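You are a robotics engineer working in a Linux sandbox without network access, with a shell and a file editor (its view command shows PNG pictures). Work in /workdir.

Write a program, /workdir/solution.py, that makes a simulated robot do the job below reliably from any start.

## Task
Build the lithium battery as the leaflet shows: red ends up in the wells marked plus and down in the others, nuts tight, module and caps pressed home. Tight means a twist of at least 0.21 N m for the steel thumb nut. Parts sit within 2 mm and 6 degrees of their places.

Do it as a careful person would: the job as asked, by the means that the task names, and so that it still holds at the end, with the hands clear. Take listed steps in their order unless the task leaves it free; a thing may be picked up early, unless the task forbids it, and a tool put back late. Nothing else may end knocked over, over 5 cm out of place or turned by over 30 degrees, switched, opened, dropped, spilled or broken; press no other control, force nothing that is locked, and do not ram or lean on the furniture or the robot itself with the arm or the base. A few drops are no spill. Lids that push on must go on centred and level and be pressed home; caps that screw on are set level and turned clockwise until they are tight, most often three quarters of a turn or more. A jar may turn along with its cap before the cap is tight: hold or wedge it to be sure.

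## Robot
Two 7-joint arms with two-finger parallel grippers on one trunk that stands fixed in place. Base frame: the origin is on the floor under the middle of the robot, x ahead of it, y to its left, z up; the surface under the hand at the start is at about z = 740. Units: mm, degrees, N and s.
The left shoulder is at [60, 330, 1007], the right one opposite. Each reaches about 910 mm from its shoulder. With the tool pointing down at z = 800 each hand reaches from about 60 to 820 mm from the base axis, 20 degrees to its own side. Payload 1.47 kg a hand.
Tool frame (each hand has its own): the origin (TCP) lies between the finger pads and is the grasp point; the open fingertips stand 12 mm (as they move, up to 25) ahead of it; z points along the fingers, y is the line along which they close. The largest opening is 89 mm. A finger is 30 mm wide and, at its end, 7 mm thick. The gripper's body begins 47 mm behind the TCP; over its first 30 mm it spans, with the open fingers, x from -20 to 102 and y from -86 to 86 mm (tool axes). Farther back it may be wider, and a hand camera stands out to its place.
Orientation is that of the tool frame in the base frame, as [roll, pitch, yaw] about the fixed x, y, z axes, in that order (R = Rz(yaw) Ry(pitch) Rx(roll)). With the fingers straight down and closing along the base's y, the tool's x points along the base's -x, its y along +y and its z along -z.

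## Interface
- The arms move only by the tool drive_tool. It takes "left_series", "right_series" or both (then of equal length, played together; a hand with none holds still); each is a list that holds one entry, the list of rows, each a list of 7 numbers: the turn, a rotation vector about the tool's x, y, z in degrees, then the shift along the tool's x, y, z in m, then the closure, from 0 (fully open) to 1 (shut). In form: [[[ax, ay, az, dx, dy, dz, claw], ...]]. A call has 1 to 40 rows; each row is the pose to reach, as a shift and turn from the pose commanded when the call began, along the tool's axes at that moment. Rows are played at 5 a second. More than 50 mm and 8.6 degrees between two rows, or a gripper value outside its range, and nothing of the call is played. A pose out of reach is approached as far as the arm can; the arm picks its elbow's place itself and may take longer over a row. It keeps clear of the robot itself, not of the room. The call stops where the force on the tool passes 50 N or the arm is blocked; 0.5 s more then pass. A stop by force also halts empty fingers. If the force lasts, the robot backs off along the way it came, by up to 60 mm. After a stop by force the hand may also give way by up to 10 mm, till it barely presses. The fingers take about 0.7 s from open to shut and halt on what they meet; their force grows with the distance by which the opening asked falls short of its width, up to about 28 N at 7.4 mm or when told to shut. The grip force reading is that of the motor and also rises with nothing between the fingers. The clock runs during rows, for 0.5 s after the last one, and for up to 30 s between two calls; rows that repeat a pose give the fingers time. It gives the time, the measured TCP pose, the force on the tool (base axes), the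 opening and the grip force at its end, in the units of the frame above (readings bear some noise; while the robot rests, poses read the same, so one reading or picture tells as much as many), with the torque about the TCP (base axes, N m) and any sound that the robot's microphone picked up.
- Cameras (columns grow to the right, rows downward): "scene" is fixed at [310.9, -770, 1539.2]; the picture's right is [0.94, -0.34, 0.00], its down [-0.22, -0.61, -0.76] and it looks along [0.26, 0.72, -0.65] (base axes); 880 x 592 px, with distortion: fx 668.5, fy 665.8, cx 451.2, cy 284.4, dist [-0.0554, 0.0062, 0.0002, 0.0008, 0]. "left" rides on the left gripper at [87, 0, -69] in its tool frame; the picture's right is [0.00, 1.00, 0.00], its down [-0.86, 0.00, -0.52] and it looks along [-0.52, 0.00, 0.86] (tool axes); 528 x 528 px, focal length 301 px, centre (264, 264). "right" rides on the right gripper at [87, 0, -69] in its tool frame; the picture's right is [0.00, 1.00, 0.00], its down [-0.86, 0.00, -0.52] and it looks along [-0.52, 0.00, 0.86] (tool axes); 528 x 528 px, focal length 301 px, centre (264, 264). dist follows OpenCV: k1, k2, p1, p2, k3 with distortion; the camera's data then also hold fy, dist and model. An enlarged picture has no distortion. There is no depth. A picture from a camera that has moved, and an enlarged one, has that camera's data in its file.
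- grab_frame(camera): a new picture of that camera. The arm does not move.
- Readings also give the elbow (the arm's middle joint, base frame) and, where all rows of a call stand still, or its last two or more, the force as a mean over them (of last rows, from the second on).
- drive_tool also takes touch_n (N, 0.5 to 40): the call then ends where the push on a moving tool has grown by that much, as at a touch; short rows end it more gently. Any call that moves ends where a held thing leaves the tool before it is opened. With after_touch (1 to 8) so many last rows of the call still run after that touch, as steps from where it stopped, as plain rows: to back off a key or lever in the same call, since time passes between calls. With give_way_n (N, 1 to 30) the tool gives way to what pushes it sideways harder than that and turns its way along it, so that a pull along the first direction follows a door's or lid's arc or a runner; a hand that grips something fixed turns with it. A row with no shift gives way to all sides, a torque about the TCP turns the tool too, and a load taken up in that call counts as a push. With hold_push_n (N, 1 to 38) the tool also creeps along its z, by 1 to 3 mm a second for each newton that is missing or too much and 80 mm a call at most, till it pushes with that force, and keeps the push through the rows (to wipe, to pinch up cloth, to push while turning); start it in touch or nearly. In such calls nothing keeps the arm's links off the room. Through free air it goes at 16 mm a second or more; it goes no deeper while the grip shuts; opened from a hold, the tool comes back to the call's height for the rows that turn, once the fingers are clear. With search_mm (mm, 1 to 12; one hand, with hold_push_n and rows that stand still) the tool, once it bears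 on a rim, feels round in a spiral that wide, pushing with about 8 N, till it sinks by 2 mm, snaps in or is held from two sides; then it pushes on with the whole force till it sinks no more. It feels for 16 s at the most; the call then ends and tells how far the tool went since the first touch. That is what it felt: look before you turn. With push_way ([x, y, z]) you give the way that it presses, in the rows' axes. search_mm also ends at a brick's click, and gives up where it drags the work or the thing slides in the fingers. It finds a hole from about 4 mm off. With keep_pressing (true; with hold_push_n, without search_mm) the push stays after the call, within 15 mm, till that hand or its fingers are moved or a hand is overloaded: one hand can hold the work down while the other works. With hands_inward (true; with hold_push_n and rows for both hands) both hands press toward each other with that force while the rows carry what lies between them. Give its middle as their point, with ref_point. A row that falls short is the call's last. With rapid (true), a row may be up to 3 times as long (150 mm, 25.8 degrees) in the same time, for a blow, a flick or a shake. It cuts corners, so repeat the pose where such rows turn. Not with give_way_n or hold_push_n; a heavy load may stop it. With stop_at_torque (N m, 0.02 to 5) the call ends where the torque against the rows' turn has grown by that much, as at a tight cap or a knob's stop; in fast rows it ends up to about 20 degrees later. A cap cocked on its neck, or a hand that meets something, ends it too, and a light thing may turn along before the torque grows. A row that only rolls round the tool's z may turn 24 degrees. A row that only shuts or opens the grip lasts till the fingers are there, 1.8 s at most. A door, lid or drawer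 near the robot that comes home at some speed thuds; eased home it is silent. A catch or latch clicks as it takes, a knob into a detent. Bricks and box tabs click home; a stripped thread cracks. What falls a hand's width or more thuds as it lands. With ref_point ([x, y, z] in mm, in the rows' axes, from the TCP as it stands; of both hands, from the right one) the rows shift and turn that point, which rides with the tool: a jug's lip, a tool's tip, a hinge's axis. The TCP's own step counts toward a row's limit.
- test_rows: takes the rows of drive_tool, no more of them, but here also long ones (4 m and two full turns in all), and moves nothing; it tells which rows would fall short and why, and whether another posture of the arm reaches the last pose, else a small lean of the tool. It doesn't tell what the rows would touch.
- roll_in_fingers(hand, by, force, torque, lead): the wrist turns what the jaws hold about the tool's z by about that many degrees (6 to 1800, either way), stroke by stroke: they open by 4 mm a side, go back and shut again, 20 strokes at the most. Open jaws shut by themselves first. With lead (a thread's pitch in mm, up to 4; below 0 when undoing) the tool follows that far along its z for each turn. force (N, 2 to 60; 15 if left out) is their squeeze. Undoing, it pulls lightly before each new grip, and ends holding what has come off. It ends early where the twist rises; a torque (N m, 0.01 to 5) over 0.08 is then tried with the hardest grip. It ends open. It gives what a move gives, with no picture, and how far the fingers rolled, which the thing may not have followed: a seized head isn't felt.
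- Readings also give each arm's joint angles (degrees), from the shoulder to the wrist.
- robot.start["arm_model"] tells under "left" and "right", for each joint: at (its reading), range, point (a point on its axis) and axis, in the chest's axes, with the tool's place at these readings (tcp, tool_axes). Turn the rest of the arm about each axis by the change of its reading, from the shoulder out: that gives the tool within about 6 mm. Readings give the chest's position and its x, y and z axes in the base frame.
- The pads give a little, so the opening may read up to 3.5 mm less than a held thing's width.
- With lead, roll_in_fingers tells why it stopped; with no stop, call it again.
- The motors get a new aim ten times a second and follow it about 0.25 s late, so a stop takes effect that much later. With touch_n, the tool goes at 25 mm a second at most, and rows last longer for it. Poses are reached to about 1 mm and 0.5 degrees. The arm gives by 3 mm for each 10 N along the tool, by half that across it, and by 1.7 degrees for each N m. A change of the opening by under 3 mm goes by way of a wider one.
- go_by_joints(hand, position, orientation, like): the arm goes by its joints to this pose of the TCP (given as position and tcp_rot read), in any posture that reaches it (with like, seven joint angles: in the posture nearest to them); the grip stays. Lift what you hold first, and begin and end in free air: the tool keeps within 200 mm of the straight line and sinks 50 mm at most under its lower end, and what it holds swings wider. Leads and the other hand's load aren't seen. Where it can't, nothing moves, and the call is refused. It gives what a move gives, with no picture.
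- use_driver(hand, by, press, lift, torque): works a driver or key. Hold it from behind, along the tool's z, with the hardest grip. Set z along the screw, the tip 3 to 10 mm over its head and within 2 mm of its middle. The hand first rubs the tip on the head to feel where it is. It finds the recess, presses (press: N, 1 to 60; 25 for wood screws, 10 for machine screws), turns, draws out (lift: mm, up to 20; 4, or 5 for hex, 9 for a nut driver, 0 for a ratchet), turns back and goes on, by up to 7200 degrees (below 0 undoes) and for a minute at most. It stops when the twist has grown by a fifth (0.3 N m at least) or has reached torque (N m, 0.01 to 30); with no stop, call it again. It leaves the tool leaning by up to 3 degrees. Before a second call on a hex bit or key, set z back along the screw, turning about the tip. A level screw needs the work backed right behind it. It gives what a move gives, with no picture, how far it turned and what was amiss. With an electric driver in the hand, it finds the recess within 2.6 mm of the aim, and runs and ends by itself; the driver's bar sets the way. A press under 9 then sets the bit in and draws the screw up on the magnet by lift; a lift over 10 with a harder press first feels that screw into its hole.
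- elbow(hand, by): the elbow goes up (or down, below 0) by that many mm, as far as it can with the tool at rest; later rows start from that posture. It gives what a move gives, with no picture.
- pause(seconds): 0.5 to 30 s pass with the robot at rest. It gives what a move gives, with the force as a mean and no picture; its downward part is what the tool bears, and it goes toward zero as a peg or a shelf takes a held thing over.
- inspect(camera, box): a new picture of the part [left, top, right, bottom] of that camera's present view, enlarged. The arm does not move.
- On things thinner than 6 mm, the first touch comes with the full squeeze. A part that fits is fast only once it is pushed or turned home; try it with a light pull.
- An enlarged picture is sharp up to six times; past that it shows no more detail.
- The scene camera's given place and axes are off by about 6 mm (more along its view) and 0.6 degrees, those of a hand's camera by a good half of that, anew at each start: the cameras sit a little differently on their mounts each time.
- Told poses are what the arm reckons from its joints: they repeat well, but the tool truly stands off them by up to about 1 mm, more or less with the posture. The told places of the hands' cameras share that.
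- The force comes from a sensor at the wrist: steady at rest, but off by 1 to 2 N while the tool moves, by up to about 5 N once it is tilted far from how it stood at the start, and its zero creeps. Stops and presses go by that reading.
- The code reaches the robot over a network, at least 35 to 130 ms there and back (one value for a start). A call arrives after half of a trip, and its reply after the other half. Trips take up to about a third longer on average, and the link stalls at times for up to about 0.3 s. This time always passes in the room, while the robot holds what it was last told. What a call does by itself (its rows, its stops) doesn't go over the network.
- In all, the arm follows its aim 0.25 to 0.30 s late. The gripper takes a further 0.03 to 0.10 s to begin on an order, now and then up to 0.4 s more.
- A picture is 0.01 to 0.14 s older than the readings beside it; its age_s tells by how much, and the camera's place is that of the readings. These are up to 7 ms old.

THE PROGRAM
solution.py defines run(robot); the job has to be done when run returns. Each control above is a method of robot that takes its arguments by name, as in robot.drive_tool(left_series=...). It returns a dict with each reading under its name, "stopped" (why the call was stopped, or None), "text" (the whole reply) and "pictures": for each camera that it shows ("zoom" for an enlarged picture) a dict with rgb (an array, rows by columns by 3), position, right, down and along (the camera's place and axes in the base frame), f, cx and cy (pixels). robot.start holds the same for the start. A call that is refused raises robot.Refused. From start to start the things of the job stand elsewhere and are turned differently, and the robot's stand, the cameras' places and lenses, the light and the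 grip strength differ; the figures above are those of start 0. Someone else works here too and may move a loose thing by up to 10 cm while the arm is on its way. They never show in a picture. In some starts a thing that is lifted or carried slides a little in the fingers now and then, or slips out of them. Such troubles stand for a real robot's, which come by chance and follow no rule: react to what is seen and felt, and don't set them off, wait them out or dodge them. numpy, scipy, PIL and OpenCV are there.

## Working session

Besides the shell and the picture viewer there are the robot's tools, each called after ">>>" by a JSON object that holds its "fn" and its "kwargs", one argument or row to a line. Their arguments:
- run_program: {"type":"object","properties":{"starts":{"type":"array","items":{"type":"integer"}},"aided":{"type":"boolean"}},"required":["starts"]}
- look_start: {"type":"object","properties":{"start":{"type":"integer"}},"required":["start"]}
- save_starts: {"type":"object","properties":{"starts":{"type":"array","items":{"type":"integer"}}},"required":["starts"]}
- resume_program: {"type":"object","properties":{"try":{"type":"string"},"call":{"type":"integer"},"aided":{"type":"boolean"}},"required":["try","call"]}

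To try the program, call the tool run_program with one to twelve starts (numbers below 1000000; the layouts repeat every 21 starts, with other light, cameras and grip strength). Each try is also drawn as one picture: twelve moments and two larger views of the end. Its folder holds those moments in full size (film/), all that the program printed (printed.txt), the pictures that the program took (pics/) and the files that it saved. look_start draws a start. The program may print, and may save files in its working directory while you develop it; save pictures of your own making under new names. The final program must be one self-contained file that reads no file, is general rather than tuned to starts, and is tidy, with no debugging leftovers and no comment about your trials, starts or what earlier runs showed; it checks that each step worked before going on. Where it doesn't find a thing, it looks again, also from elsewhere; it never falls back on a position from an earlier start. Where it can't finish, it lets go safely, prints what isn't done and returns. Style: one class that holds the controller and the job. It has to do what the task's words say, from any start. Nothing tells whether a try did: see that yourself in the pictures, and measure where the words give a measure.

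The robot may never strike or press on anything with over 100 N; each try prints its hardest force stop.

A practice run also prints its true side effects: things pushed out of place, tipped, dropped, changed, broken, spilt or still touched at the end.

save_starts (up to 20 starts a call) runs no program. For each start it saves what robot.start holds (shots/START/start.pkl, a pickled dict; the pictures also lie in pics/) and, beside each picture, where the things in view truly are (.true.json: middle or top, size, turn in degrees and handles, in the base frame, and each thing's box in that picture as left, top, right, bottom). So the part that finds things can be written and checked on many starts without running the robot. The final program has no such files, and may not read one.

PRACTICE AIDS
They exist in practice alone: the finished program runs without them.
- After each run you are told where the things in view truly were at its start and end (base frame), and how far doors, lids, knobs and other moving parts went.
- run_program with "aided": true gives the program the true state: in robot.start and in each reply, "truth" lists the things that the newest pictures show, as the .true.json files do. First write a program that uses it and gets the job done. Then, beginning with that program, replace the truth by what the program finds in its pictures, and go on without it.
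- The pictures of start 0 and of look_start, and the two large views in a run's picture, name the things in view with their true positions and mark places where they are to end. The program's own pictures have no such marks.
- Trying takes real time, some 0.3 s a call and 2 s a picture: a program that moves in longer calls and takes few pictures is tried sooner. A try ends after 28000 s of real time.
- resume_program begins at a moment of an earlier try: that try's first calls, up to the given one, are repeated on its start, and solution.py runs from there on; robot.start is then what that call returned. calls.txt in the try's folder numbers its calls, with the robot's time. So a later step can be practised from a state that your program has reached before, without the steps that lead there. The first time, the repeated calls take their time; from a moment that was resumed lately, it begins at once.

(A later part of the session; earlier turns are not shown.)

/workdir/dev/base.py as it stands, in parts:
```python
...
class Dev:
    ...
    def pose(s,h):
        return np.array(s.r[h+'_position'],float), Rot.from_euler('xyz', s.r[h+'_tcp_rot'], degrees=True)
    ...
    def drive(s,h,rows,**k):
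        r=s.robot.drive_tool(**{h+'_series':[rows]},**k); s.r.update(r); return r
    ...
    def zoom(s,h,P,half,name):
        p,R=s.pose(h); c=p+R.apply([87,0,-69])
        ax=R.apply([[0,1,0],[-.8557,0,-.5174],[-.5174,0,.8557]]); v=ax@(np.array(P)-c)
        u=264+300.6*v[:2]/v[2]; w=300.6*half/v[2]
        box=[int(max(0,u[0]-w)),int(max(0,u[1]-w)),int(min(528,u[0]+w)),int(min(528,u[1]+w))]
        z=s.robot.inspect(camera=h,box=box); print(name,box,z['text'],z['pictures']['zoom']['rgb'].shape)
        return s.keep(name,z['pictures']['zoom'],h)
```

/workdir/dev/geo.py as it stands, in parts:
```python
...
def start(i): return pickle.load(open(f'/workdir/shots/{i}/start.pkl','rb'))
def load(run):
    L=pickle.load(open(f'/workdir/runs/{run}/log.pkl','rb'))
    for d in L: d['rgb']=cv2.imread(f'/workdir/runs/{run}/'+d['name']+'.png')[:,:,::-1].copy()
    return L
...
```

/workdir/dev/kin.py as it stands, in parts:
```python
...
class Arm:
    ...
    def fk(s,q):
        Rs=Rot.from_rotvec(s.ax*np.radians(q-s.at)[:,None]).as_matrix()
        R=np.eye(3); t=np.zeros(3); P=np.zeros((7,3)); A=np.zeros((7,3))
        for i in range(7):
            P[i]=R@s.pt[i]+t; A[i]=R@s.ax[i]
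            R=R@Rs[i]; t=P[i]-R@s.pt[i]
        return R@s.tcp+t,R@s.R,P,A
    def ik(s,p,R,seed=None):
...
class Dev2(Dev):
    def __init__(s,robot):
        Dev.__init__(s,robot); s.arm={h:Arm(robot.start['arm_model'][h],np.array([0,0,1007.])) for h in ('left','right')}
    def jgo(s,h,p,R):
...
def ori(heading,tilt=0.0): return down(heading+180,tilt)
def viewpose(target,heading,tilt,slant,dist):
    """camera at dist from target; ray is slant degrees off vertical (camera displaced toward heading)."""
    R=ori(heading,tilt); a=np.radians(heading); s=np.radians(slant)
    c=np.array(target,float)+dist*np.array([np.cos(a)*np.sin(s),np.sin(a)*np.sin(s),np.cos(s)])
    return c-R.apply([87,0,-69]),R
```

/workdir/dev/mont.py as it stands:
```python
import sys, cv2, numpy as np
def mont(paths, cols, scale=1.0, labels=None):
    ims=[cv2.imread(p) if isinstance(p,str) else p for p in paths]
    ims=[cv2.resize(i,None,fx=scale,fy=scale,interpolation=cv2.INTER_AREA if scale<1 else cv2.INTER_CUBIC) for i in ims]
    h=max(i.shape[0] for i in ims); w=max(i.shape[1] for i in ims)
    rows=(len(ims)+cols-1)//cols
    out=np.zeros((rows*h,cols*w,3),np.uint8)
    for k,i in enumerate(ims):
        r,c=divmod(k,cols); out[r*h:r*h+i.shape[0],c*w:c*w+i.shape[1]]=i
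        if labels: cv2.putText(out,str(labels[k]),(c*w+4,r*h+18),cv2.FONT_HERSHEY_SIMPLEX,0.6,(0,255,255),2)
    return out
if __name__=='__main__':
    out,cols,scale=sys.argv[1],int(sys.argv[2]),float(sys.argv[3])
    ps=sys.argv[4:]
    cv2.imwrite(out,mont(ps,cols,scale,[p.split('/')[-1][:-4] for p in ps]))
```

```bash
cd /workdir; cat dev/p7.py; cat dev/meas.py
```

```text
def run(robot):
    import io, contextlib
    with contextlib.redirect_stdout(open('out.txt','w')): bad=go(robot)
    print(bad)
def go(robot):
    d=Dev2(robot); bad=[]
    def J(h,p,R):
        if d.arm[h].ik(np.array(p,float),R.as_matrix()) is None: bad.append(('noik',h,np.round(p))); return
        r=d.jgo(h,p,R)
        if r is None or r['stopped']: bad.append((h,np.round(p),r and r['stopped']))
    T=np.array([t for t in robot.start['truth'] if 'divider' in t['name']][0]['centre']); H=T+[65,200,-24]
    lid=np.array([t for t in robot.start['truth'] if 'lid' in t['name']][0]['centre'])
    def cam(c,hd,tilt): R=ori(hd,tilt); return np.array(c,float)-R.apply([87,0,-69]),R
    A=d.arm['left']; q=np.array(d.r['left_joint angles']); q[0]+=20; q[6]+=30
    J('right',*cam([560,-200,1270],0,10)); d.frame('right','R_first')
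    p,R=A.fk(q)[:2]
    r=robot.go_by_joints(hand='left',position=p.tolist(),orientation=Rot.from_matrix(R).as_euler('xyz',degrees=True).tolist(),like=q.tolist()); d.r.update(r)
    J('left',[520,200,1100],ori(0,0)); J('left',[450,330,1100],ori(0,0))
    for h,s in (('right',-1),('left',1)):
        az=np.degrees(np.arctan2(lid[1]-s*330,lid[0]-60))
        for k,(dh,tilt,slant,dist) in enumerate([(100,0,12,330),(0,0,15,330),(0,40,-8,330),(-100,0,12,330)]):
            J(h,*viewpose(lid,az+dh,tilt,slant,dist)); d.zoom(h,lid,175,f'{h}_cal{k}')
        c=H+[0,0,330]; v=c[:2]-[60,s*330]; n=np.linalg.norm(v); c[:2]-=v/n*max(0,n-700)
        J(h,*cam(c,np.degrees(np.arctan2(v[1],v[0])),31)); d.zoom(h,H,175,f'{h}_holder')
        Z=H+([-55,215,0] if s>0 else [-55,-215,0])
        for k,(dx,dy) in enumerate([(60,-s*70),(20,s*110)]):
            J(h,*cam(Z+[dx,dy,500],0,12)); d.frame(h,f'{h}_zone{k}_full')
            if s>0: d.zoom(h,Z,270,f'{h}_zone{k}')
            else:
                for i,(a,b) in enumerate([(1,1),(1,-1),(-1,1),(-1,-1)]): d.zoom(h,Z+[a*120,b*120,0],135,f'{h}_zone{k}_{i}')
        if s<0: J(h,[450,-330,1100],ori(0,0))
    return bad
import sys; sys.path.insert(0,'/workdir/dev')
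from geo import *; from mont import mont
from scipy.spatial.transform import Rotation as Rot
from scipy.ndimage import map_coordinates, gaussian_filter
np.set_printoptions(suppress=True,precision=2,linewidth=200)
def prep(d):
    im=gaussian_filter(d['rgb'].astype('f'),(0.8,0.8,0)); g=im.mean(2)
    d['ch']={'light':g,'dark':-g,'red':im[...,0]-(im[...,1]+im[...,2])/2,'gold':im[...,0]-im[...,2]}
    d['ax']=np.array([d['right'],d['down'],d['along']]); return d
def pj(d,P,c):
    v=Rot.from_rotvec(c[3:]/300).apply((P-d['position'])@d['ax'].T-c[:3])
    return v[:,:2]/v[:,2:]*d['f']+[d['cx'],d['cy']]
def rect(x,y,z,a,b): return np.array([[x-a/2,y-b/2,z],[x+a/2,y-b/2,z],[x+a/2,y+b/2,z],[x-a/2,y+b/2,z]])
def circ(x,y,z,d,n=24):
    t=np.arange(n)*2*np.pi/n; return np.c_[x+d/2*np.cos(t),y+d/2*np.sin(t),np.full(n,z)]
def fit(views,model,G,free,ranges,cam,freecam=True,show=None):
    for rng in ranges:
        sh=model(G); off=np.cumsum([0]+[len(s[0]) for s in sh]); S=[]
        for d in views:
            I=[];W=[];N=[];U=[]
            for k,(V,ch) in enumerate(sh):
                uv=pj(d,V,cam); hull=cv2.convexHull(uv.astype('f'),returnPoints=False)[:,0]
                for a,b in zip(hull,np.roll(hull,-1)):
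                    e=uv[b]-uv[a]; l=np.linalg.norm(e); m=max(1,int(l/8)); t=(np.arange(m)+.5)/m
                    n=np.array([e[1],-e[0]])/l
                    if n@(uv[a]-uv.mean(0))<0: n=-n
                    p=uv[a]+t[:,None]*e; ok=(p>rng+2).all(1)&(p<526-rng).all(1); p=p[ok]; t=t[ok]
                    if not len(p): continue
                    s=np.arange(-rng-1,rng+1.01,.5); q=p[:,None]+s[None,:,None]*n
                    pr=map_coordinates(d['ch'][ch],[q[...,1],q[...,0]],order=1); g=pr[:,:-4]-pr[:,4:]
                    j=g[:,1:-1].argmax(1)+1; r=np.arange(len(j)); g0,g1,g2=g[r,j-1],g[r,j],g[r,j+1]
                    good=(g1>G.get('thr',10))&(g1>=g0)&(g1>=g2); pos=s[j+2]+.25*(g0-g2)/np.minimum(g0-2*g1+g2,-1e-6)
                    for i in np.where(good)[0]: I.append((off[k]+a,off[k]+b)); W.append(t[i]); N.append(n); U.append(n@p[i]+pos[i])
            if I: S.append((d,np.array(I),np.array(W)[:,None],np.array(N),np.array(U)))
        def res(x,split=False):
            g=dict(G); g.update(zip(free,x)); c=x[len(free):] if freecam else cam
            V=np.vstack([s[0] for s in model(g)])
            o=[(pj(d,V[I[:,0]]*(1-W)+V[I[:,1]]*W,c)*N).sum(1)-U for d,I,W,N,U in S]
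            return o if split else np.concatenate(o)
        from scipy.optimize import least_squares
        x=np.r_[[G[k] for k in free],cam if freecam else []]
        r=least_squares(res,x,loss='cauchy',f_scale=max(.7,rng/6),max_nfev=15)
        G.update(zip(free,r.x)); cam=r.x[len(free):] if freecam else cam
    print('n',len(r.fun),'med',np.median(abs(r.fun)).round(2),'cam',cam,{k:round(float(G[k]),2) for k in free})
    return cam,[(s[0]['name'],o) for s,o in zip(S,res(r.x,True))]
def draw(d,sh,cam):
    im=(255*(d['rgb'][:,:,::-1]/255.)**.6).astype(np.uint8).copy()
    for V,ch in sh:
        uv=pj(d,V,cam); cv2.polylines(im,[(cv2.convexHull(uv.astype('f'))*16).astype(int)],True,(0,255,0),1,cv2.LINE_AA,4)
    return im
def place(sh,x,y,yaw):
    R=Rot.from_euler('z',yaw,degrees=True); return [(R.apply(V)+[x,y,0],c) for V,c in sh]
def holder(g):
    sh=[(np.vstack([rect(0,0,g['pz'],g['pw'],g['pl']),rect(0,0,g['z0'],g['pw'],g['pl'])]),'dark'),(rect(g['rx'],g['ry'],g['pz'],g['rw'],g['rl']),'red')]
    if g['fine']:
      for r,sx in enumerate((1,-1)):
        for i in range(6):
            x,y=sx*g['row'],(2.5-i)*g['pitch']
            if (i+r)%2==0: sh+=[(rect(x,y,g['sz'],g['bw'],g['bl']),'light'),(rect(x,y,g['sz'],g['bl'],g['bw']),'light')]
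            else: sh+=[(rect(x,y,g['sz'],g['bw'],g['bl']),'dark'),(circ(x,y,g['sz'],g['dd']),'light')]
    return place(sh,g['x'],g['y'],g['yaw'])
if __name__=='__main__':
    L=[prep(d) for d in load('007_start16')]; D={d['name']:d for d in L}; H=[d for d in L if d['name'][0]=='H']
    G=dict(x=485,y=-39,yaw=0,z0=751,pz=755,pw=112,pl=310,rx=-35,ry=-135,rw=36,rl=32,row=32,pitch=40,sz=758,bw=4,bl=16,dd=26,fine=0)
    cam,_=fit(H,holder,G,['x','y','yaw','pw','pl','rx','ry'],[30,20,10],np.zeros(6))
    cam,_=fit(H,holder,G,['x','y','yaw','pw','pl','rx','ry','rw','rl','pz'],[10,5,3],cam)
    G['fine']=1
    cv2.imwrite('view/a.png',mont([draw(D[n],holder(G),cam) for n in ['H2_-140','H2_62']],2))
    pickle.dump((G,cam),open('view/g.pkl','wb'))
```

View /workdir/start0/pics/000_scene.png

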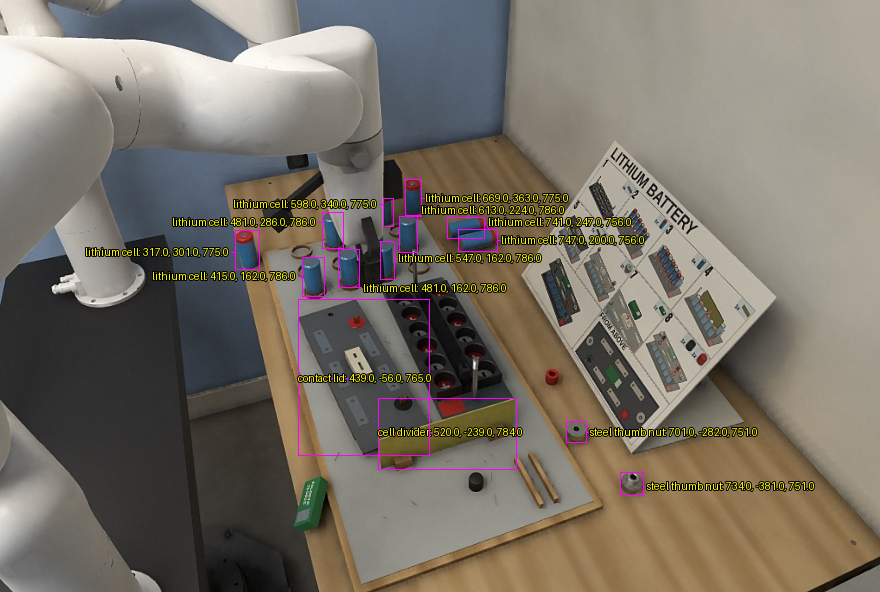

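```bash
cd /workdir; ls runs/010_start105; python3 dev/mont.py view/a.png 3 1 runs/010_start105/{R_first,left_cal0,left_cal2,left_holder,left_zone0_full,right_zone0_full}.png
```

```text
R_first.png
calls.txt
film
film.png
left_cal0.png
left_cal1.png
left_cal2.png
left_cal3.png
left_holder.png
left_zone0.png
left_zone0_full.png
left_zone1.png
left_zone1_full.png
log.pkl
out.txt
pics
printed.txt
right_cal0.png
right_cal1.png
right_cal2.png
right_cal3.png
right_holder.png
right_zone0_0.png
right_zone0_1.png
right_zone0_2.png
right_zone0_3.png
right_zone0_full.png
right_zone1_0.png
right_zone1_1.png
right_zone1_2.png
right_zone1_3.png
right_zone1_full.png
solution.py
```

View /workdir/view/a.png

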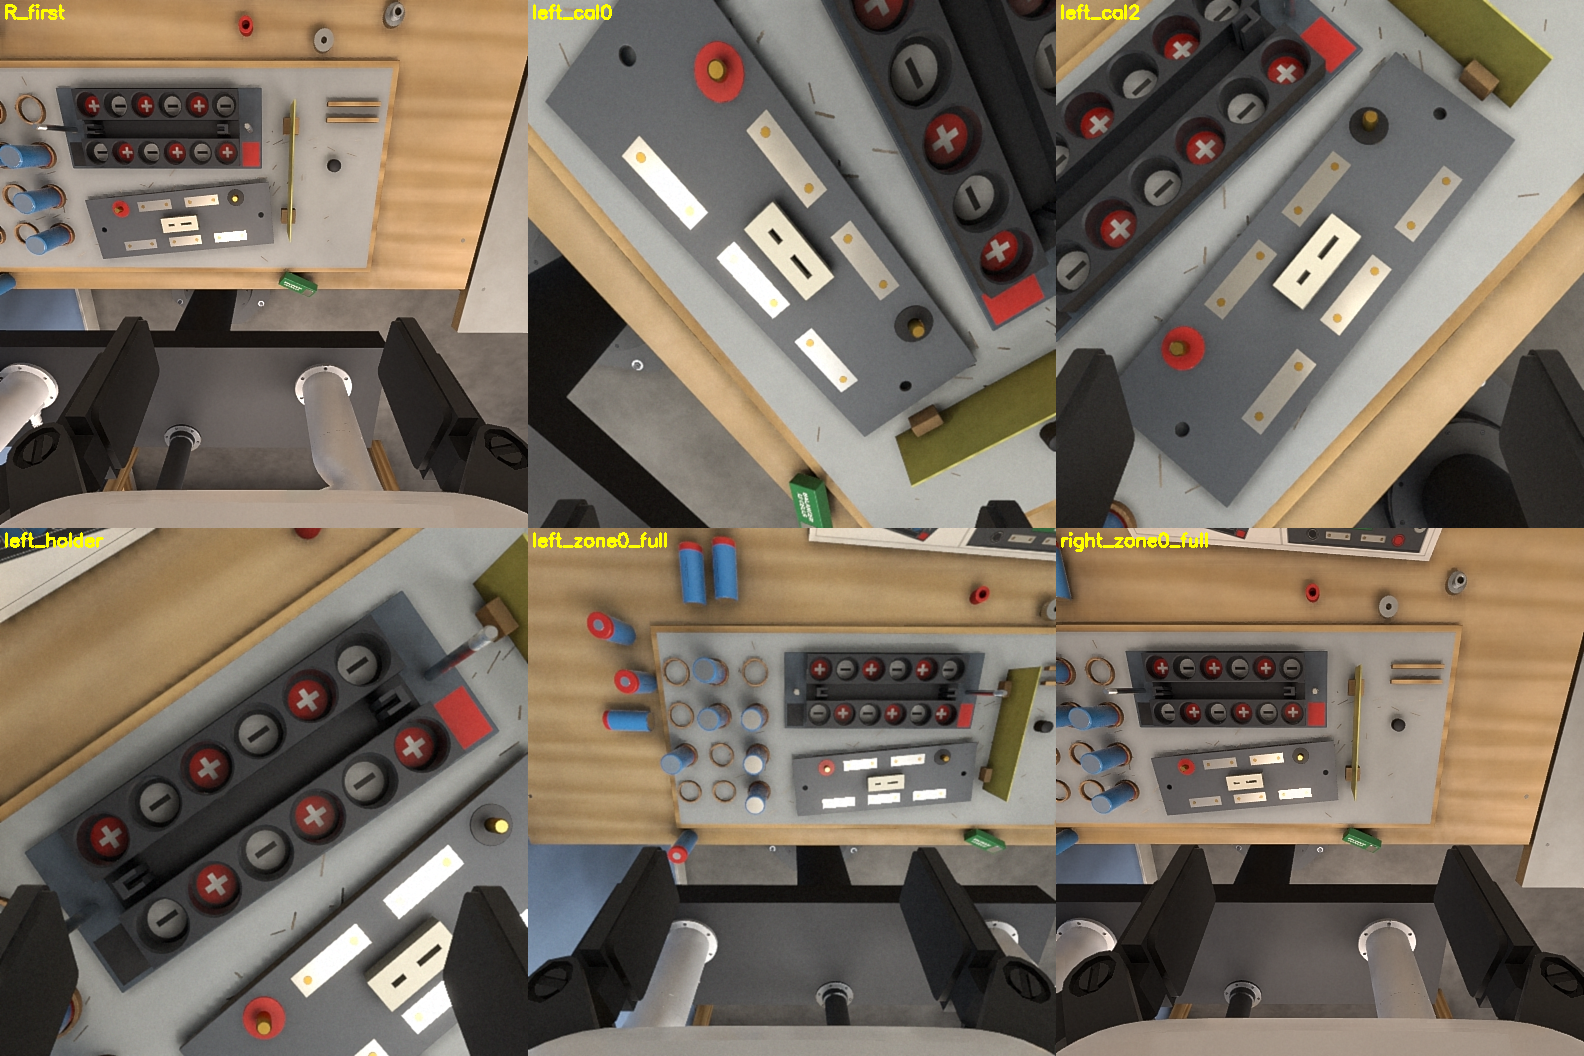

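```bash
cd /workdir; cat > dev/lay.py <<'E'
import json,glob,numpy as np
def truth(i):
    out=[]
    for f in sorted(glob.glob(f'/workdir/shots/{i}/pics/000_*.true.json')):
        j=json.load(open(f)); L=j if isinstance(j,list) else j.get('things',j)
        for t in L:
            if not any(t['name']==o['name'] and np.allclose(t['centre'],o['centre'],atol=2) for o in out): out.append(t)
    return out
if __name__=='__main__':
  for i in range(21):
    L=truth(i); T=np.array([t for t in L if 'divider' in t['name']][0]['centre'])
    s=f'{i}: T{T[:2].round().astype(int).tolist()} '
    for t in L:
        c=np.array(t['centre']); n=t['name'].split()[-1]
        if n=='divider': continue
        if n=='cell' and t.get('tilt',0)>150: continue
        s+=f"{n[0]}({c[0]:.0f},{c[1]:.0f},{c[2]-740:.0f}"+(f",t{t.get('tilt',0):.0f}" if t.get('tilt',0)>3 else '')+(f",y{t.get('yaw',0):.0f}" if n in('lid','module') else '')+') '
    print(s)
E
python3 dev/lay.py; python3 -c "
import json;print(json.dumps(json.load(open('/workdir/shots/16/pics/000_scene.true.json')))[:900])"
```

```text
0: T[520, -239] c(317,301,35) c(598,340,35) c(669,363,35) c(539,372,16,t90) c(741,247,16,t90) c(747,200,16,t90) l(439,-56,25,y96) n(734,-381,11,t180) n(701,-282,11) 
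1: T[520, -239] c(373,259,46) c(740,147,16,t90) c(631,355,35) c(573,371,35) c(675,-41,46) c(677,300,46) l(425,-39,25,y-90) n(405,-327,22) n(649,-282,22) 
2: T[470, -289] c(395,319,35) c(273,157,35) c(515,303,35) c(299,245,46) c(334,303,35) c(648,122,35) l(375,-89,25,y-90) n(417,-461,12,t64) n(612,-467,11) 
3: T[420, -239] c(560,383,16,t90) c(575,250,46) c(253,228,46) c(610,91,35) c(405,360,35) c(332,355,35) l(325,-39,25,y-90) n(370,-451,11,t180) n(612,-102,11) 
4: T[570, -239] c(723,149,46) c(540,370,35) c(373,134,35) c(780,78,16,t90) c(728,304,46) c(702,369,35) l(475,-39,25,y-90) n(760,-45,11) n(410,-286,22) 
5: T[520, -239] c(343,179,46) c(323,-26,35) c(320,286,35) c(490,367,35) c(674,363,35) l(425,-39,25,y-90) n(465,-294,22) n(556,-416,14,t90) m(715,-122,11,t36,y53) 
6: T[470, -289] c(589,331,35) c(551,319,16,t90) c(676,111,16,t90) c(351,303,35) c(446,314,35) c(623,163,46) l(375,-89,25,y-90) n(273,-236,14,t90) n(625,-235,22) 
7: T[620, -289] c(481,291,35) c(457,214,46) c(697,327,35) c(623,334,35) c(802,165,35) c(775,239,46) l(525,-89,25,y-90) n(773,-291,22) n(672,-478,11) 
8: T[420, -239] c(574,269,46) c(274,285,46) c(243,141,46) c(649,132,16,t90) c(596,197,35) c(302,348,35) l(325,-39,25,y-90) n(405,-457,11) n(263,-262,22) 
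9: T[520, -239] c(374,304,46) c(486,364,35) c(704,281,35) c(587,364,35) c(727,191,16,t90) c(700,127,35) l(425,-39,25,y-90) n(382,-413,11) n(689,-237,11) 
10: T[520, -289] c(661,315,35) c(447,310,35) c(708,8,35) c(672,233,46) c(699,111,35) c(319,70,35) l(425,-89,25,y-90) n(371,-290,22) n(415,-442,22) 
11: T[520, -239] c(318,257,35) c(340,349,35) c(572,356,35) c(708,154,35) c(492,340,35) c(320,197,35) l(425,-39,25,y-90) n(369,-363,22) n(469,-461,11) 
12: T[520, -239] c(538,372,35) c(360,215,46) c(700,102,35) c(377,281,46) c(597,370,35) c(674,317,46) l(425,-39,25,y-90) n(651,-305,22) n(499,-363,22) 
13: T[620, -189] c(473,331,46) c(634,427,35) c(571,414,35) c(797,205,35) c(776,406,35) c(796,23,35) l(525,11,25,y-90) n(449,-316,22) n(628,-266,22) 
14: T[420, -239] c(279,346,35) c(254,272,46) c(608,211,35) c(485,353,35) c(551,284,46) c(608,-17,35) l(325,-39,25,y-90) n(591,-78,13,t70) n(394,-417,14,t90) 
15: T[620, -189] c(739,392,35) c(842,210,16,t90) c(760,276,46) c(605,418,35) c(536,443,16,t90) c(447,301,46) l(525,11,25,y-90) n(508,-392,11) n(646,-253,22) 
16: T[420, -239] c(573,242,46) c(269,356,35) c(384,363,35) c(504,371,35) c(596,154,35) c(253,170,46) l(325,-39,25,y-90) n(228,-153,11) n(291,-417,11) 
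17: T[620, -239] c(488,390,16,t90) c(685,363,35) c(581,224,46) c(680,306,46) c(574,342,35) c(455,174,46) l(497,-36,25,y-77) n(795,-128,11) n(496,-433,11) 
18: T[520, -189] c(316,285,35) c(699,98,35) c(699,157,35) c(445,400,35) c(737,300,16,t90) c(475,149,46) l(357,11,25,y-91) n(515,-366,14,t90) n(708,-190,11) 
19: T[570, -239] c(642,370,35) c(499,379,35) c(760,35,35) c(797,247,16,t90) c(421,278,46) c(752,-44,35) l(475,-39,25,y-90) n(700,-352,22) n(613,-426,11) 
20: T[570, -139] c(536,476,35) c(438,352,46) c(474,453,35) c(707,259,46) c(722,463,35) c(416,445,35) l(475,61,25,y-90) n(421,-140,22) n(611,-181,22) 
{"time_s": 0.0, "things": [{"name": "lithium cell", "centre": [573.0, 242.0, 786.0], "size": [32.0, 32.0, 70.0], "yaw": 34.0, "tilt": 0, "foot_top_z": [751.0, 821.0], "box": [380, 172, 386, 181]}, {"name": "lithium cell", "centre": [269.0, 356.0, 775.0], "size": [32.0, 32.0, 70.0], "yaw": -7.0, "tilt": 0, "foot_top_z": [740.0, 810.0], "box": [219, 295, 252, 329]}, {"name": "lithium cell", "centre": [315.0, 162.0, 786.0], "size": [32.0, 32.0, 70.0], "yaw": 25.0, "tilt": 180, "foot_top_z": [751.0, 821.0], "box": [349, 309, 376, 342]}, {"name": "lithium cell", "centre": [381.0, 286.0, 786.0], "size": [32.0, 32.0, 70.0], "yaw": -166.0, "tilt": 180, "foot_top_z": [751.0, 821.0], "box": [291, 243, 321, 277]}, {"name": "lithium cell", "centre": [384.0, 363.0, 775.0], "size": [32.0, 32.0, 70.0], "yaw": -127.0, "tilt": 0, "foot_top_z": [740.0, 810.0], "box": [249, 228, 279, 263]}, {"name": "lithi
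```

```bash
cd /workdir; python3 - <<'E'
import sys; sys.path.insert(0,'dev')
from geo import *
s=start(16); m=s['arm_model']
open('dev/model.py','w').write('ARM_MODEL='+repr(m)+'\n')
print(m)
for i in (0,5,7): print(start(i)['arm_model']['left']['point'][3], start(i)['arm_model']['left']['at'], start(i)['chest position'])
print([k for k in s.keys()])
E
cat > dev/xp.py <<'E'
class X(Dev2):
    def __init__(s,robot):
        if 'arm_model' not in robot.start: robot.start['arm_model']=ARM_MODEL
        Dev2.__init__(s,robot)
        for h in ('left','right'):
            if s.r[h+'_finger_gap']<85: s.claw[h]=1.0 if s.r[h+'_finger_force']>10 else 1-s.r[h+'_finger_gap']/88.9
    def J(s,h,p,R):
        p=np.array(p,float); q=s.arm[h].ik(p,R.as_matrix())
        r=s.robot.go_by_joints(hand=h,position=p.tolist(),orientation=R.as_euler('xyz',degrees=True).tolist(),like=q.tolist()); s.r.update(r)
        if r['stopped']: print('J stopped',r['stopped'])
        s.cmd=getattr(s,'cmd',{}); s.cmd[h]=(p,R)
    def M(s,h,p,R=None,step=45,note=None,hold=0,**k):
        """rows relative to the last commanded pose"""
        p0,R0=s.cmd[h]; R=R0 if R is None else R; p=np.array(p,float)
        rv=(R0.inv()*R).as_rotvec(degrees=True); dp=R0.inv().apply(p-p0)
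        n=max(1,int(np.ceil(max(np.linalg.norm(dp)/step,np.linalg.norm(rv)/8))))
        rows=[[float(v) for v in np.r_[rv*i/n,dp*i/n/1000,s.claw[h]]] for i in range(1,n+1)]
        rows+=rows[-1:]*hold
        r=s.drive(h,rows,**k); q,Q=s.pose(h)
        s.cmd[h]=(q,Q) if (r['stopped'] or 'hold_push_n' in k or 'give_way_n' in k) else (p,R)
        if note is not None: print(note,'to',p,'err',q-p,(Q*R.inv()).as_rotvec(degrees=True),'F',r[h+'_ft_force'],'M',r[h+'_moment'],'gap',r[h+'_finger_gap'],'t',r['time_s'],r['stopped'] or '', s.extra(r))
        return r
    def extra(s,r):
        return [l for l in r['text'].split('\n') if not l.startswith(('left_','right_','chest','time_s','truth')) and l.strip()]
    def G(s,h,gap,note=None):
        s.claw[h]=1-gap/88.9; r=s.drive(h,[[0,0,0,0,0,0,s.claw[h]]])
        if note is not None: print(note,'gap',r[h+'_finger_gap'],'f',r[h+'_finger_force'],'F',r[h+'_ft_force'],'t',r['time_s'],s.extra(r))
    def exit(s):
        A=s.arm['left']; q=np.array(s.r['left_joint angles']); q[0]+=20; q[6]+=30
        s.J('right',[450,-330,1100],ori(0,0)); p,R=A.fk(q)[:2]
        s.r.update(s.robot.go_by_joints(hand='left',position=p.tolist(),orientation=Rot.from_matrix(R).as_euler('xyz',degrees=True).tolist(),like=q.tolist()))
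        s.J('left',[520,200,1100],ori(0,0))
    def shot(s,h,P,half,name,heading,tilt,slant,dist):
        s.J(h,*viewpose(P,heading,tilt,slant,dist)); s.zoom(h,P,half,name)
def run(robot):
    import contextlib,traceback
    with contextlib.redirect_stdout(open('out.txt','w')):
        try: go(X(robot))
        except Exception: traceback.print_exc(file=__import__('sys').stdout)
Z=np.array([0,0,1.])
E
cat > dev/x1.py <<'E'
def go(d):
    tr=d.robot.start['truth']; T=np.array([t for t in tr if 'divider' in t['name']][0]['centre']); H=T+[65,200,0]; H[2]=0
    cells=[t for t in tr if 'cell' in t['name'] and 'divider' not in t['name']]
    ups=[np.array(t['centre']) for t in cells if t['tilt']<10]; dns=[np.array(t['centre']) for t in cells if t['tilt']>170]
    print(len(ups),len(dns))
    d.exit(); h='left'; R=ori(-90,0)
    offs=[(0,0),(1,0),(0,1),(2,0),(0,2),(-2,0),(0,-2),(3,0),(0,-3),(0,0),(0,0),(0,0)]
    k=0
    for r,sx in enumerate((1,-1)):
        for i in range(6):
            c=(ups if (i+r)%2==0 else dns).pop(); w=H+[sx*33,(2.5-i)*40,795]
            az=np.degrees(np.arctan2(c[1]-330,c[0]-60))
            d.J(h,[c[0],c[1],960],R); d.G(h,48); g=c+35*Z
            d.M(h,g,note=f'cell{k} down'); d.G(h,0,'grip'); d.M(h,[c[0],c[1],960],note='lift',hold=2)
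            w=w+np.r_[offs[k],0]
            d.J(h,[w[0],w[1],960],R)
            if k==0: d.zoom(h,d.pose(h)[0]-35*Z,70,'inhand')
            d.M(h,w+58*Z,note='over'); r_=d.M(h,w+33*Z,step=5,touch_n=10,note=f'insert {offs[k]}')
            if d.pose(h)[0][2]>w[2]+40: d.M(h,d.cmd[h][0],hold=3,hold_push_n=8,search_mm=4,note='search')
            d.G(h,42,'open'); d.M(h,[w[0],w[1],960]); k+=1
    d.shot(h,H+800*Z,170,'cells',-60,20,10,330)
    d.shot(h,H+[0,137,830],60,'stud',-30,60,-30,250)
    d.J(h,[450,330,1100],ori(0,0))
E
cat dev/base.py dev/kin.py dev/model.py dev/xp.py dev/x1.py > solution.py
```

```text
{'left': {'at': [72.1, -25.77, -42.25, 122.51, -17.36, 77.7, -143.28], 'range': [[-175.0, 175.0], [-116.0, 118.0], [-175.0, 175.0], [-3.0, 181.0], [-175.0, 175.0], [-95.0, 178.0], [-175.0, 175.0]], 'point': [[60.0, 330.0, 0.0], [60.0, 330.0, 0.0], [20.9, 451.2, 263.9], [65.2, 428.7, 280.8], [360.2, 238.2, 280.2], [360.2, 238.2, 280.2], [421.2, 192.8, 183.2]], 'axis': [[0.0, 0.0, -1.0], [0.9516, 0.3073, 0.0], [0.1336, -0.4137, -0.9006], [0.5184, 0.8037, -0.2922], [-0.7841, 0.5831, 0.2127], [0.5966, 0.8025, -0.0008], [0.0002, 0.0009, 1.0]], 'slides': [False, False, False, False, False, False, False], 'tcp': [421.1, 192.7, 33.4], 'tool_axes': [[-1.0, -0.0016, 0.0002], [-0.0016, 1.0, -0.0009], [-0.0002, -0.0009, -1.0]]}, 'right': {'at': [92.07, -37.41, -52.39, 117.55, -28.87, 87.72, -132.62], 'range': [[-175.0, 175.0], [-116.0, 118.0], [-175.0, 175.0], [-3.0, 181.0], [-175.0, 175.0], [-95.0, 178.0], [-175.0, 175.0]], 'point': [[60.0, -330.0, 0.0], [60.0, -330.0, 0.0], [66.4, -507.9, 232.7], [107.1, -480.9, 252.2], [367.9, -252.3, 306.8], [367.9, -252.3, 306.8], [419.5, -196.3, 209.9]], 'axis': [[0.0, 0.0, 1.0], [-0.9993, -0.0362, 0.0], [0.022, -0.6071, 0.7943], [-0.6327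, 0.6067, 0.4812], [0.6761, 0.7358, -0.0386], [-0.7363, 0.6766, -0.0014], [0.0018, -0.0002, -1.0]], 'slides': [False, False, False, False, False, False, False], 'tcp': [419.8, -196.4, 60.1], 'tool_axes': [[-1.0, -0.0007, -0.0018], [-0.0007, 1.0, -0.0002], [0.0018, -0.0002, -1.0]]}}
[116.6, 494.9, 241.3] [94.5, -40.73, -55.82, 123.05, -32.85, 83.95, -129.66] [-0.1, 0.0, 1007.1]
[107.4, 507.9, 233.9] [90.2, -41.93, -62.98, 121.65, -36.88, 82.24, -139.66] [-0.1, -0.1, 1007.1]
[200.8, 482.4, 213.4] [118.29, -44.99, -80.42, 90.85, -44.66, 96.2, -144.11] [0.0, -0.0, 1007.0]
['stopped', 'text', 'time_s', 'left_position', 'left_tcp_rot', 'left_ft_force', 'left_moment', 'left_finger_gap', 'left_finger_force', 'left_joint angles', 'left_elbow', 'right_position', 'right_tcp_rot', 'right_ft_force', 'right_moment', 'right_finger_gap', 'right_finger_force', 'right_joint angles', 'right_elbow', 'chest position', 'chest axes', 'pictures', 'arm_model']
```

>>> {"fn": "run_program", "kwargs": {
  "starts": [16],
  "aided": true
}}

```text
start 16: the program ran to its end; ended at 239 s after 131 calls; force stops 0; side effects: none; picture: runs/012_start16/film.png
truly, at the start (base frame, mm): lithium cell middle [573.0, 242.0, 786.0], turned 34.0 degrees; lithium cell middle [269.0, 356.0, 775.0], turned -7.0 degrees; lithium cell middle [315.0, 162.0, 786.0], turned 25.0 degrees; lithium cell middle [381.0, 286.0, 786.0], turned -166.0 degrees; lithium cell middle [384.0, 363.0, 775.0], turned -127.0 degrees; lithium cell middle [381.0, 162.0, 786.0], turned 51.0 degrees; lithium cell middle [504.0, 371.0, 775.0], turned 6.0 degrees; lithium cell middle [447.0, 224.0, 786.0], turned 44.0 degrees; lithium cell middle [447.0, 162.0, 786.0], turned -51.0 degrees; lithium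 cell middle [596.0, 154.0, 775.0], turned 152.0 degrees; lithium cell middle [513.0, 224.0, 786.0], turned -3.0 degrees; lithium cell middle [253.0, 170.0, 786.0], turned 5.0 degrees; cell divider middle [420.0, -239.0, 784.0], turned 0.0 degrees; contact lid middle [325.0, -39.0, 765.0], turned -90.0 degrees; steel thumb nut middle [228.0, -153.0, 751.0], turned 117.0 degrees; steel thumb nut middle [291.0, -417.0, 751.0], turned 51.0 degrees
truly, at the end (base frame, mm): lithium cell middle [453.0, -139.0, 795.0], turned 34.0 degrees; lithium cell middle [452.0, -58.0, 795.0], turned -7.0 degrees; lithium cell middle [452.0, -99.0, 795.0], turned 24.0 degrees; lithium cell middle [452.0, -19.0, 795.0], turned -167.0 degrees; lithium cell middle [453.0, 21.0, 795.0], turned -127.0 degrees; lithium cell middle [452.0, 61.0, 795.0], turned 51.0 degrees; lithium cell middle [518.0, -98.0, 795.0], turned 6.0 degrees; lithium cell middle [518.0, -139.0, 795.0], turned 43.0 degrees; lithium cell middle [518.0, -58.0, 795.0], turned -51.0 degrees; lithium cell middle [518.0, -18.0, 795.0], turned 152.0 degrees; lithium cell middle [518.0, 21.0, 795.0], turned -3.0 degrees; lithium cell middle [518.0, 61.0, 795.0], turned 5.0 degrees; cell divider middle [420.0, -239.0, 784.0], turned 0.0 degrees; contact lid middle [325.0, -39.0, 765.0], turned -90.0 degrees; steel thumb nut middle [228.0, -153.0, 751.0], turned 117.0 degrees; steel thumb nut middle [291.0, -417.0, 751.0], turned 51.0 degrees
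```

```bash
cd /workdir; cut -c1-330 runs/012_start16/out.txt | grep -v "^lift\|^over\|^open" | head -60; python3 dev/mont.py view/a.png 3 1 runs/012_start16/{inhand,cells,stud}.png
```

```text
6 6
cell0 down to [253. 170. 821.] err [-0.8  0.4  0.2] [0.1 0.1 0.1] F [-0.1, -0.2, -0.1] M [0.02, -0.03, 0.0] gap 48.4 t 12.9  ["left joints allow a turn about the tool's z of: [170.0, -260.0]"]
grip gap 31.9 f 26.4 F [0.0, -0.1, 0.0] t 14.1 ["left joints allow a turn about the tool's z of: [170.0, -260.0]"]
inhand [106, 153, 420, 467] 1.68 times; it has an f, cx and cy of its own (528, 528, 3)
insert (0, 0) to [518.  61. 828.] err [0.7 0.3 2.3] [-0.   0.2  0. ] F [-0.8, 0.8, 3.3] M [0.04, 0.15, -0.01] gap 31.9 t 20.9  ["left joints allow a turn about the tool's z of: [150.0, -270.0]"]
cell1 down to [513. 224. 821.] err [-0.3 -0.2 -0.4] [0.1 0.2 0. ] F [0.2, -0.1, -0.1] M [0.01, 0.04, 0.01] gap 48.4 t 28.7  ["left joints allow a turn about the tool's z of: [100.0, -260.0]"]
grip gap 31.9 f 26.6 F [0.1, -0.1, 0.2] t 30.3 ["left joints allow a turn about the tool's z of: [100.0, -260.0]"]
insert (1, 0) to [519.  21. 828.] err [ 0.  -0.6 16.5] [0.1 0.2 0. ] F [-0.9, 0.2, -1.4] M [0.02, 0.06, 0.0] gap 31.9 t 37.5 stopped in row 4 (left hand): the force on the tool changed by as much as was asked; the commanded pose now lies on the row's line, as far along as the tool got ["left joints allow a turn about the tool's 
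search to [519.   20.4 844.5] err [ -2.5   1.1 -14. ] [-0.49 -1.7   0.4 ] F [-0.1, -0.3, 0.2] M [-0.01, 0.11, 0.0] gap 31.9 t 46.3 stopped in row 4 (left hand): it sank and bears again, or is held from two sides; the commanded pose is now the measured one ["left joints allow a turn about the tool's z of: [160.0, -270.0]", 'the l
cell2 down to [596. 154. 810.] err [ 0.6 -0.1 -1. ] [ 0.2 -0.   0. ] F [0.3, 0.2, -0.1] M [-0.03, 0.03, 0.0] gap 48.4 t 52.3  ["left joints allow a turn about the tool's z of: [140.0, -280.0]"]
grip gap 31.9 f 26.9 F [0.3, 0.1, 0.0] t 53.5 ["left joints allow a turn about the tool's z of: [140.0, -280.0]"]
insert (0, 1) to [518. -18. 828.] err [ 0.5 -0.7  1.8] [ 0.1 -0.   0. ] F [-0.2, -0.2, 1.0] M [0.04, 0.05, 0.0] gap 31.9 t 60.9  ["left joints allow a turn about the tool's z of: [150.0, -260.0]"]
cell3 down to [447. 162. 821.] err [ 0.6 -0.6  0.9] [-0.   0.   0.1] F [0.1, -0.1, -0.4] M [0.01, 0.0, 0.0] gap 48.0 t 66.8  ["left joints allow a turn about the tool's z of: [110.0, -240.0]"]
grip gap 31.9 f 27.2 F [0.8, -0.1, 0.2] t 68.1 ["left joints allow a turn about the tool's z of: [110.0, -240.0]"]
insert (2, 0) to [520. -59. 828.] err [-0.6 -0.2 17.1] [0.1 0.1 0.1] F [-0.8, 0.1, -1.6] M [0.02, 0.03, 0.0] gap 31.9 t 74.4 stopped in row 4 (left hand): the force on the tool changed by as much as was asked; the commanded pose now lies on the row's line, as far along as the tool got ["left joints allow a turn about the tool's 
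search to [519.4 -59.2 845.1] err [ -2.8   1.4 -14.3] [-0.9  -1.8  -0.29] F [0.1, -0.4, 0.1] M [-0.02, 0.05, 0.0] gap 31.9 t 82.4 stopped in row 4 (left hand): it sank and bears again, or is held from two sides; the commanded pose is now the measured one ["left joints allow a turn about the tool's z of: [150.0, -250.0]", 'the le
cell4 down to [504. 371. 810.] err [ 0.  -0.1  0. ] [-0.   0.1  0. ] F [0.3, -0.3, -0.1] M [0.05, 0.04, 0.0] gap 48.0 t 89.0  ["left joints allow a turn about the tool's z of: [80.0, -280.0]"]
grip gap 31.9 f 26.6 F [0.5, 0.2, 0.0] t 90.2 ["left joints allow a turn about the tool's z of: [80.0, -280.0]"]
insert (0, 2) to [518. -97. 828.] err [ 0.5 -1.4  2.5] [-0.2  0.   0. ] F [0.7, -2.2, 1.9] M [-0.07, 0.02, 0.01] gap 31.9 t 98.2  ["left joints allow a turn about the tool's z of: [150.0, -250.0]"]
cell5 down to [447. 224. 821.] err [ 0.1 -0.2  0.4] [0.1 0.1 0. ] F [0.0, -0.2, 0.0] M [0.03, -0.01, 0.01] gap 48.0 t 105.8  ["left joints allow a turn about the tool's z of: [100.0, -250.0]"]
grip gap 31.9 f 26.9 F [0.2, 0.0, -0.2] t 107.4 ["left joints allow a turn about the tool's z of: [100.0, -250.0]"]
insert (-2, 0) to [ 516. -139.  828.] err [ 1.6 -0.3  2.7] [ 0.1 -0.3 -0.1] F [2.5, 0.4, 1.0] M [0.02, -0.08, 0.0] gap 31.9 t 114.5  ["left joints allow a turn about the tool's z of: [150.0, -240.0]"]
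cell6 down to [381. 162. 821.] err [0.2 0.2 1.1] [ 0.2  0.1 -0.1] F [0.1, 0.2, -0.4] M [-0.02, 0.02, 0.0] gap 48.4 t 121.4  ["left joints allow a turn about the tool's z of: [110.0, -240.0]"]
grip gap 31.9 f 27.5 F [-0.8, 1.0, 2.3] t 123.8 ["left joints allow a turn about the tool's z of: [110.0, -240.0]"]
insert (0, -2) to [452.  59. 828.] err [0.6 1.3 2.9] [0.1 0.  0.1] F [-1.4, 4.1, 6.1] M [0.17, 0.15, 0.0] gap 31.9 t 131.3  ["left joints allow a turn about the tool's z of: [160.0, -240.0]"]
cell7 down to [384. 363. 810.] err [-0.4 -0.2 -0.1] [-0.   0.1  0.2] F [0.1, -0.1, -0.3] M [0.02, 0.01, 0.01] gap 48.0 t 138.7  ["left joints allow a turn about the tool's z of: [80.0, -280.0]"]
grip gap 31.9 f 26.5 F [0.1, 0.0, -0.1] t 139.9 ["left joints allow a turn about the tool's z of: [80.0, -280.0]"]
insert (3, 0) to [455.  21. 828.] err [-1.2 -0.7 17.5] [ 0.1  0.2 -0.1] F [-2.0, -0.3, -0.1] M [0.01, 0.12, 0.0] gap 31.9 t 145.9 stopped in row 4 (left hand): the force on the tool changed by as much as was asked; the commanded pose now lies on the row's line, as far along as the tool got ["left joints allow a turn about the to
search to [453.8  20.3 845.5] err [ -1.2   0.7 -15.7] [-0.5 -0.7  0.5] F [-0.3, 0.1, -0.5] M [0.02, 0.02, 0.0] gap 31.6 t 149.2 stopped in row 4 (left hand): it sank and bears again, or is held from two sides; the commanded pose is now the measured one ["left joints allow a turn about the tool's z of: [130.0, -260.0]", 'the left
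cell8 down to [381. 286. 821.] err [-0.7  0.3 -0.3] [0.3 0.2 0.2] F [0.1, 0.0, -0.5] M [0.01, 0.01, 0.0] gap 48.0 t 157.1  ["left joints allow a turn about the tool's z of: [100.0, -300.0]"]
grip gap 31.6 f 27.5 F [-0.4, -0.8, 0.0] t 158.2 ["left joints allow a turn about the tool's z of: [100.0, -300.0]"]
insert (0, -3) to [452. -22. 828.] err [ 0.1  1.4 16.4] [ 0.6  0.2 -0.1] F [-0.2, 1.3, -1.3] M [0.11, 0.08, -0.01] gap 31.6 t 165.8 stopped in row 4 (left hand): the force on the tool changed by as much as was asked; the commanded pose now lies on the row's line, as far along as the tool got ["left joints allow a turn about the 
search to [452.1 -20.6 844.4] err [  1.7   4.2 -14.8] [-0.9  0.2  0.8] F [-12.1, -2.0, 9.1] M [0.0, 0.61, 0.0] gap 31.6 t 184.0  ["left joints allow a turn about the tool's z of: [160.0, -260.0]", 'the left tool went since the first touch: [1.1, 3.8, 0.0]']
cell9 down to [269. 356. 810.] err [ 0.1 -0.4  0.8] [0.2 0.1 0.1] F [0.0, 0.1, -0.1] M [0.0, -0.01, 0.0] gap 48.0 t 191.6  ["left joints allow a turn about the tool's z of: [120.0, -150.0]"]
grip gap 31.9 f 26.7 F [0.2, 0.1, 0.1] t 192.8 ["left joints allow a turn about the tool's z of: [120.0, -150.0]"]
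insert (0, 0) to [452. -59. 828.] err [0.2 0.6 2.6] [-0.1 -0.   0.3] F [-0.7, 0.3, 2.6] M [0.03, 0.03, 0.01] gap 31.9 t 200.5  ["left joints allow a turn about the tool's z of: [160.0, -260.0]"]
cell10 down to [315. 162. 821.] err [ 0.1 -0.1 -0.5] [-0.   0.2  0.2] F [-0.3, 0.1, -0.4] M [-0.02, -0.04, 0.0] gap 48.0 t 208.2  ["left joints allow a turn about the tool's z of: [160.0, -280.0]"]
grip gap 31.9 f 26.2 F [1.4, -0.5, 0.6] t 209.4 ["left joints allow a turn about the tool's z of: [160.0, -280.0]"]
insert (0, 0) to [452. -99. 828.] err [ 0.6 -0.5  2.3] [ 0.2 -0.2 -0.2] F [-1.2, 1.5, 2.7] M [0.03, 0.06, 0.0] gap 31.9 t 217.6  ["left joints allow a turn about the tool's z of: [160.0, -250.0]"]
cell11 down to [573. 242. 821.] err [ 0.   0.5 -0.5] [-0.   0.  -0.2] F [-0.3, 0.1, 0.2] M [0.01, -0.06, 0.0] gap 48.4 t 226.0  ["left joints allow a turn about the tool's z of: [130.0, -290.0]"]
grip gap 31.6 f 26.7 F [-0.2, 0.4, 0.3] t 227.2 ["left joints allow a turn about the tool's z of: [130.0, -290.0]"]
insert (0, 0) to [ 452. -139.  828.] err [ 1.1 -0.1  1.7] [-0.1  0.  -0.2] F [0.3, -0.2, -0.1] M [-0.02, -0.01, 0.01] gap 31.6 t 235.0  ["left joints allow a turn about the tool's z of: [160.0, -240.0]"]
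cells [109, 104, 418, 413] 1.71 times; it has an f, cx and cy of its own (528, 528, 3)
Traceback (most recent call last):
  File "solution.py", line 132, in run
    try: go(X(robot))
         ~~^^^^^^^^^^
  File "solution.py", line 156, in go
    d.shot(h,H+[0,137,830],60,'stud',-30,60,-30,250)
    ~~~~~~^^^^^^^^^^^^^^^^^^^^^^^^^^^^^^^^^^^^^^^^^^
  File "solution.py", line 128, in shot
    s.J(h,*viewpose(P,heading,tilt,slant,dist)); s.zoom(h,P,half,name)
    ~~~^^^^^^^^^^^^^^^^^^^^^^^^^^^^^^^^^^^^^^^^
  File "solution.py", line 103, in J
    r=s.robot.go_by_joints(hand=h,position=p.tolist(),orientation=R.as_euler('xyz',degrees=True).tolist(),like=q.tolist()); s.r.update(r)
Traceback (most recent call last):
  File "/workdir/dev/mont.py", line 15, in <module>
    cv2.imwrite(out,mont(ps,cols,scale,[p.split('/')[-1][:-4] for p in ps]))
                    ~~~~^^^^^^^^^^^^^^^^^^^^^^^^^^^^^^^^^^^^^^^^^^^^^^^^^^^
  File "/workdir/dev/mont.py", line 4, in mont
    ims=[cv2.resize(i,None,fx=scale,fy=scale,interpolation=cv2.INTER_AREA if scale<1 else cv2.INTER_CUBIC) for i in ims]
         ~~~~~~~~~~^^^^^^^^^^^^^^^^^^^^^^^^^^^^^^^^^^^^^^^^^^^^^^^^^^^^^^^^^^^^^^^^^^^^^^^^^^^^^^^^^^^^^^^
cv2.error: OpenCV(4.12.0) /io/opencv/modules/imgproc/src/resize.cpp:4208: error: (-215:Assertion failed) !ssize.empty() in function 'resize'
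```

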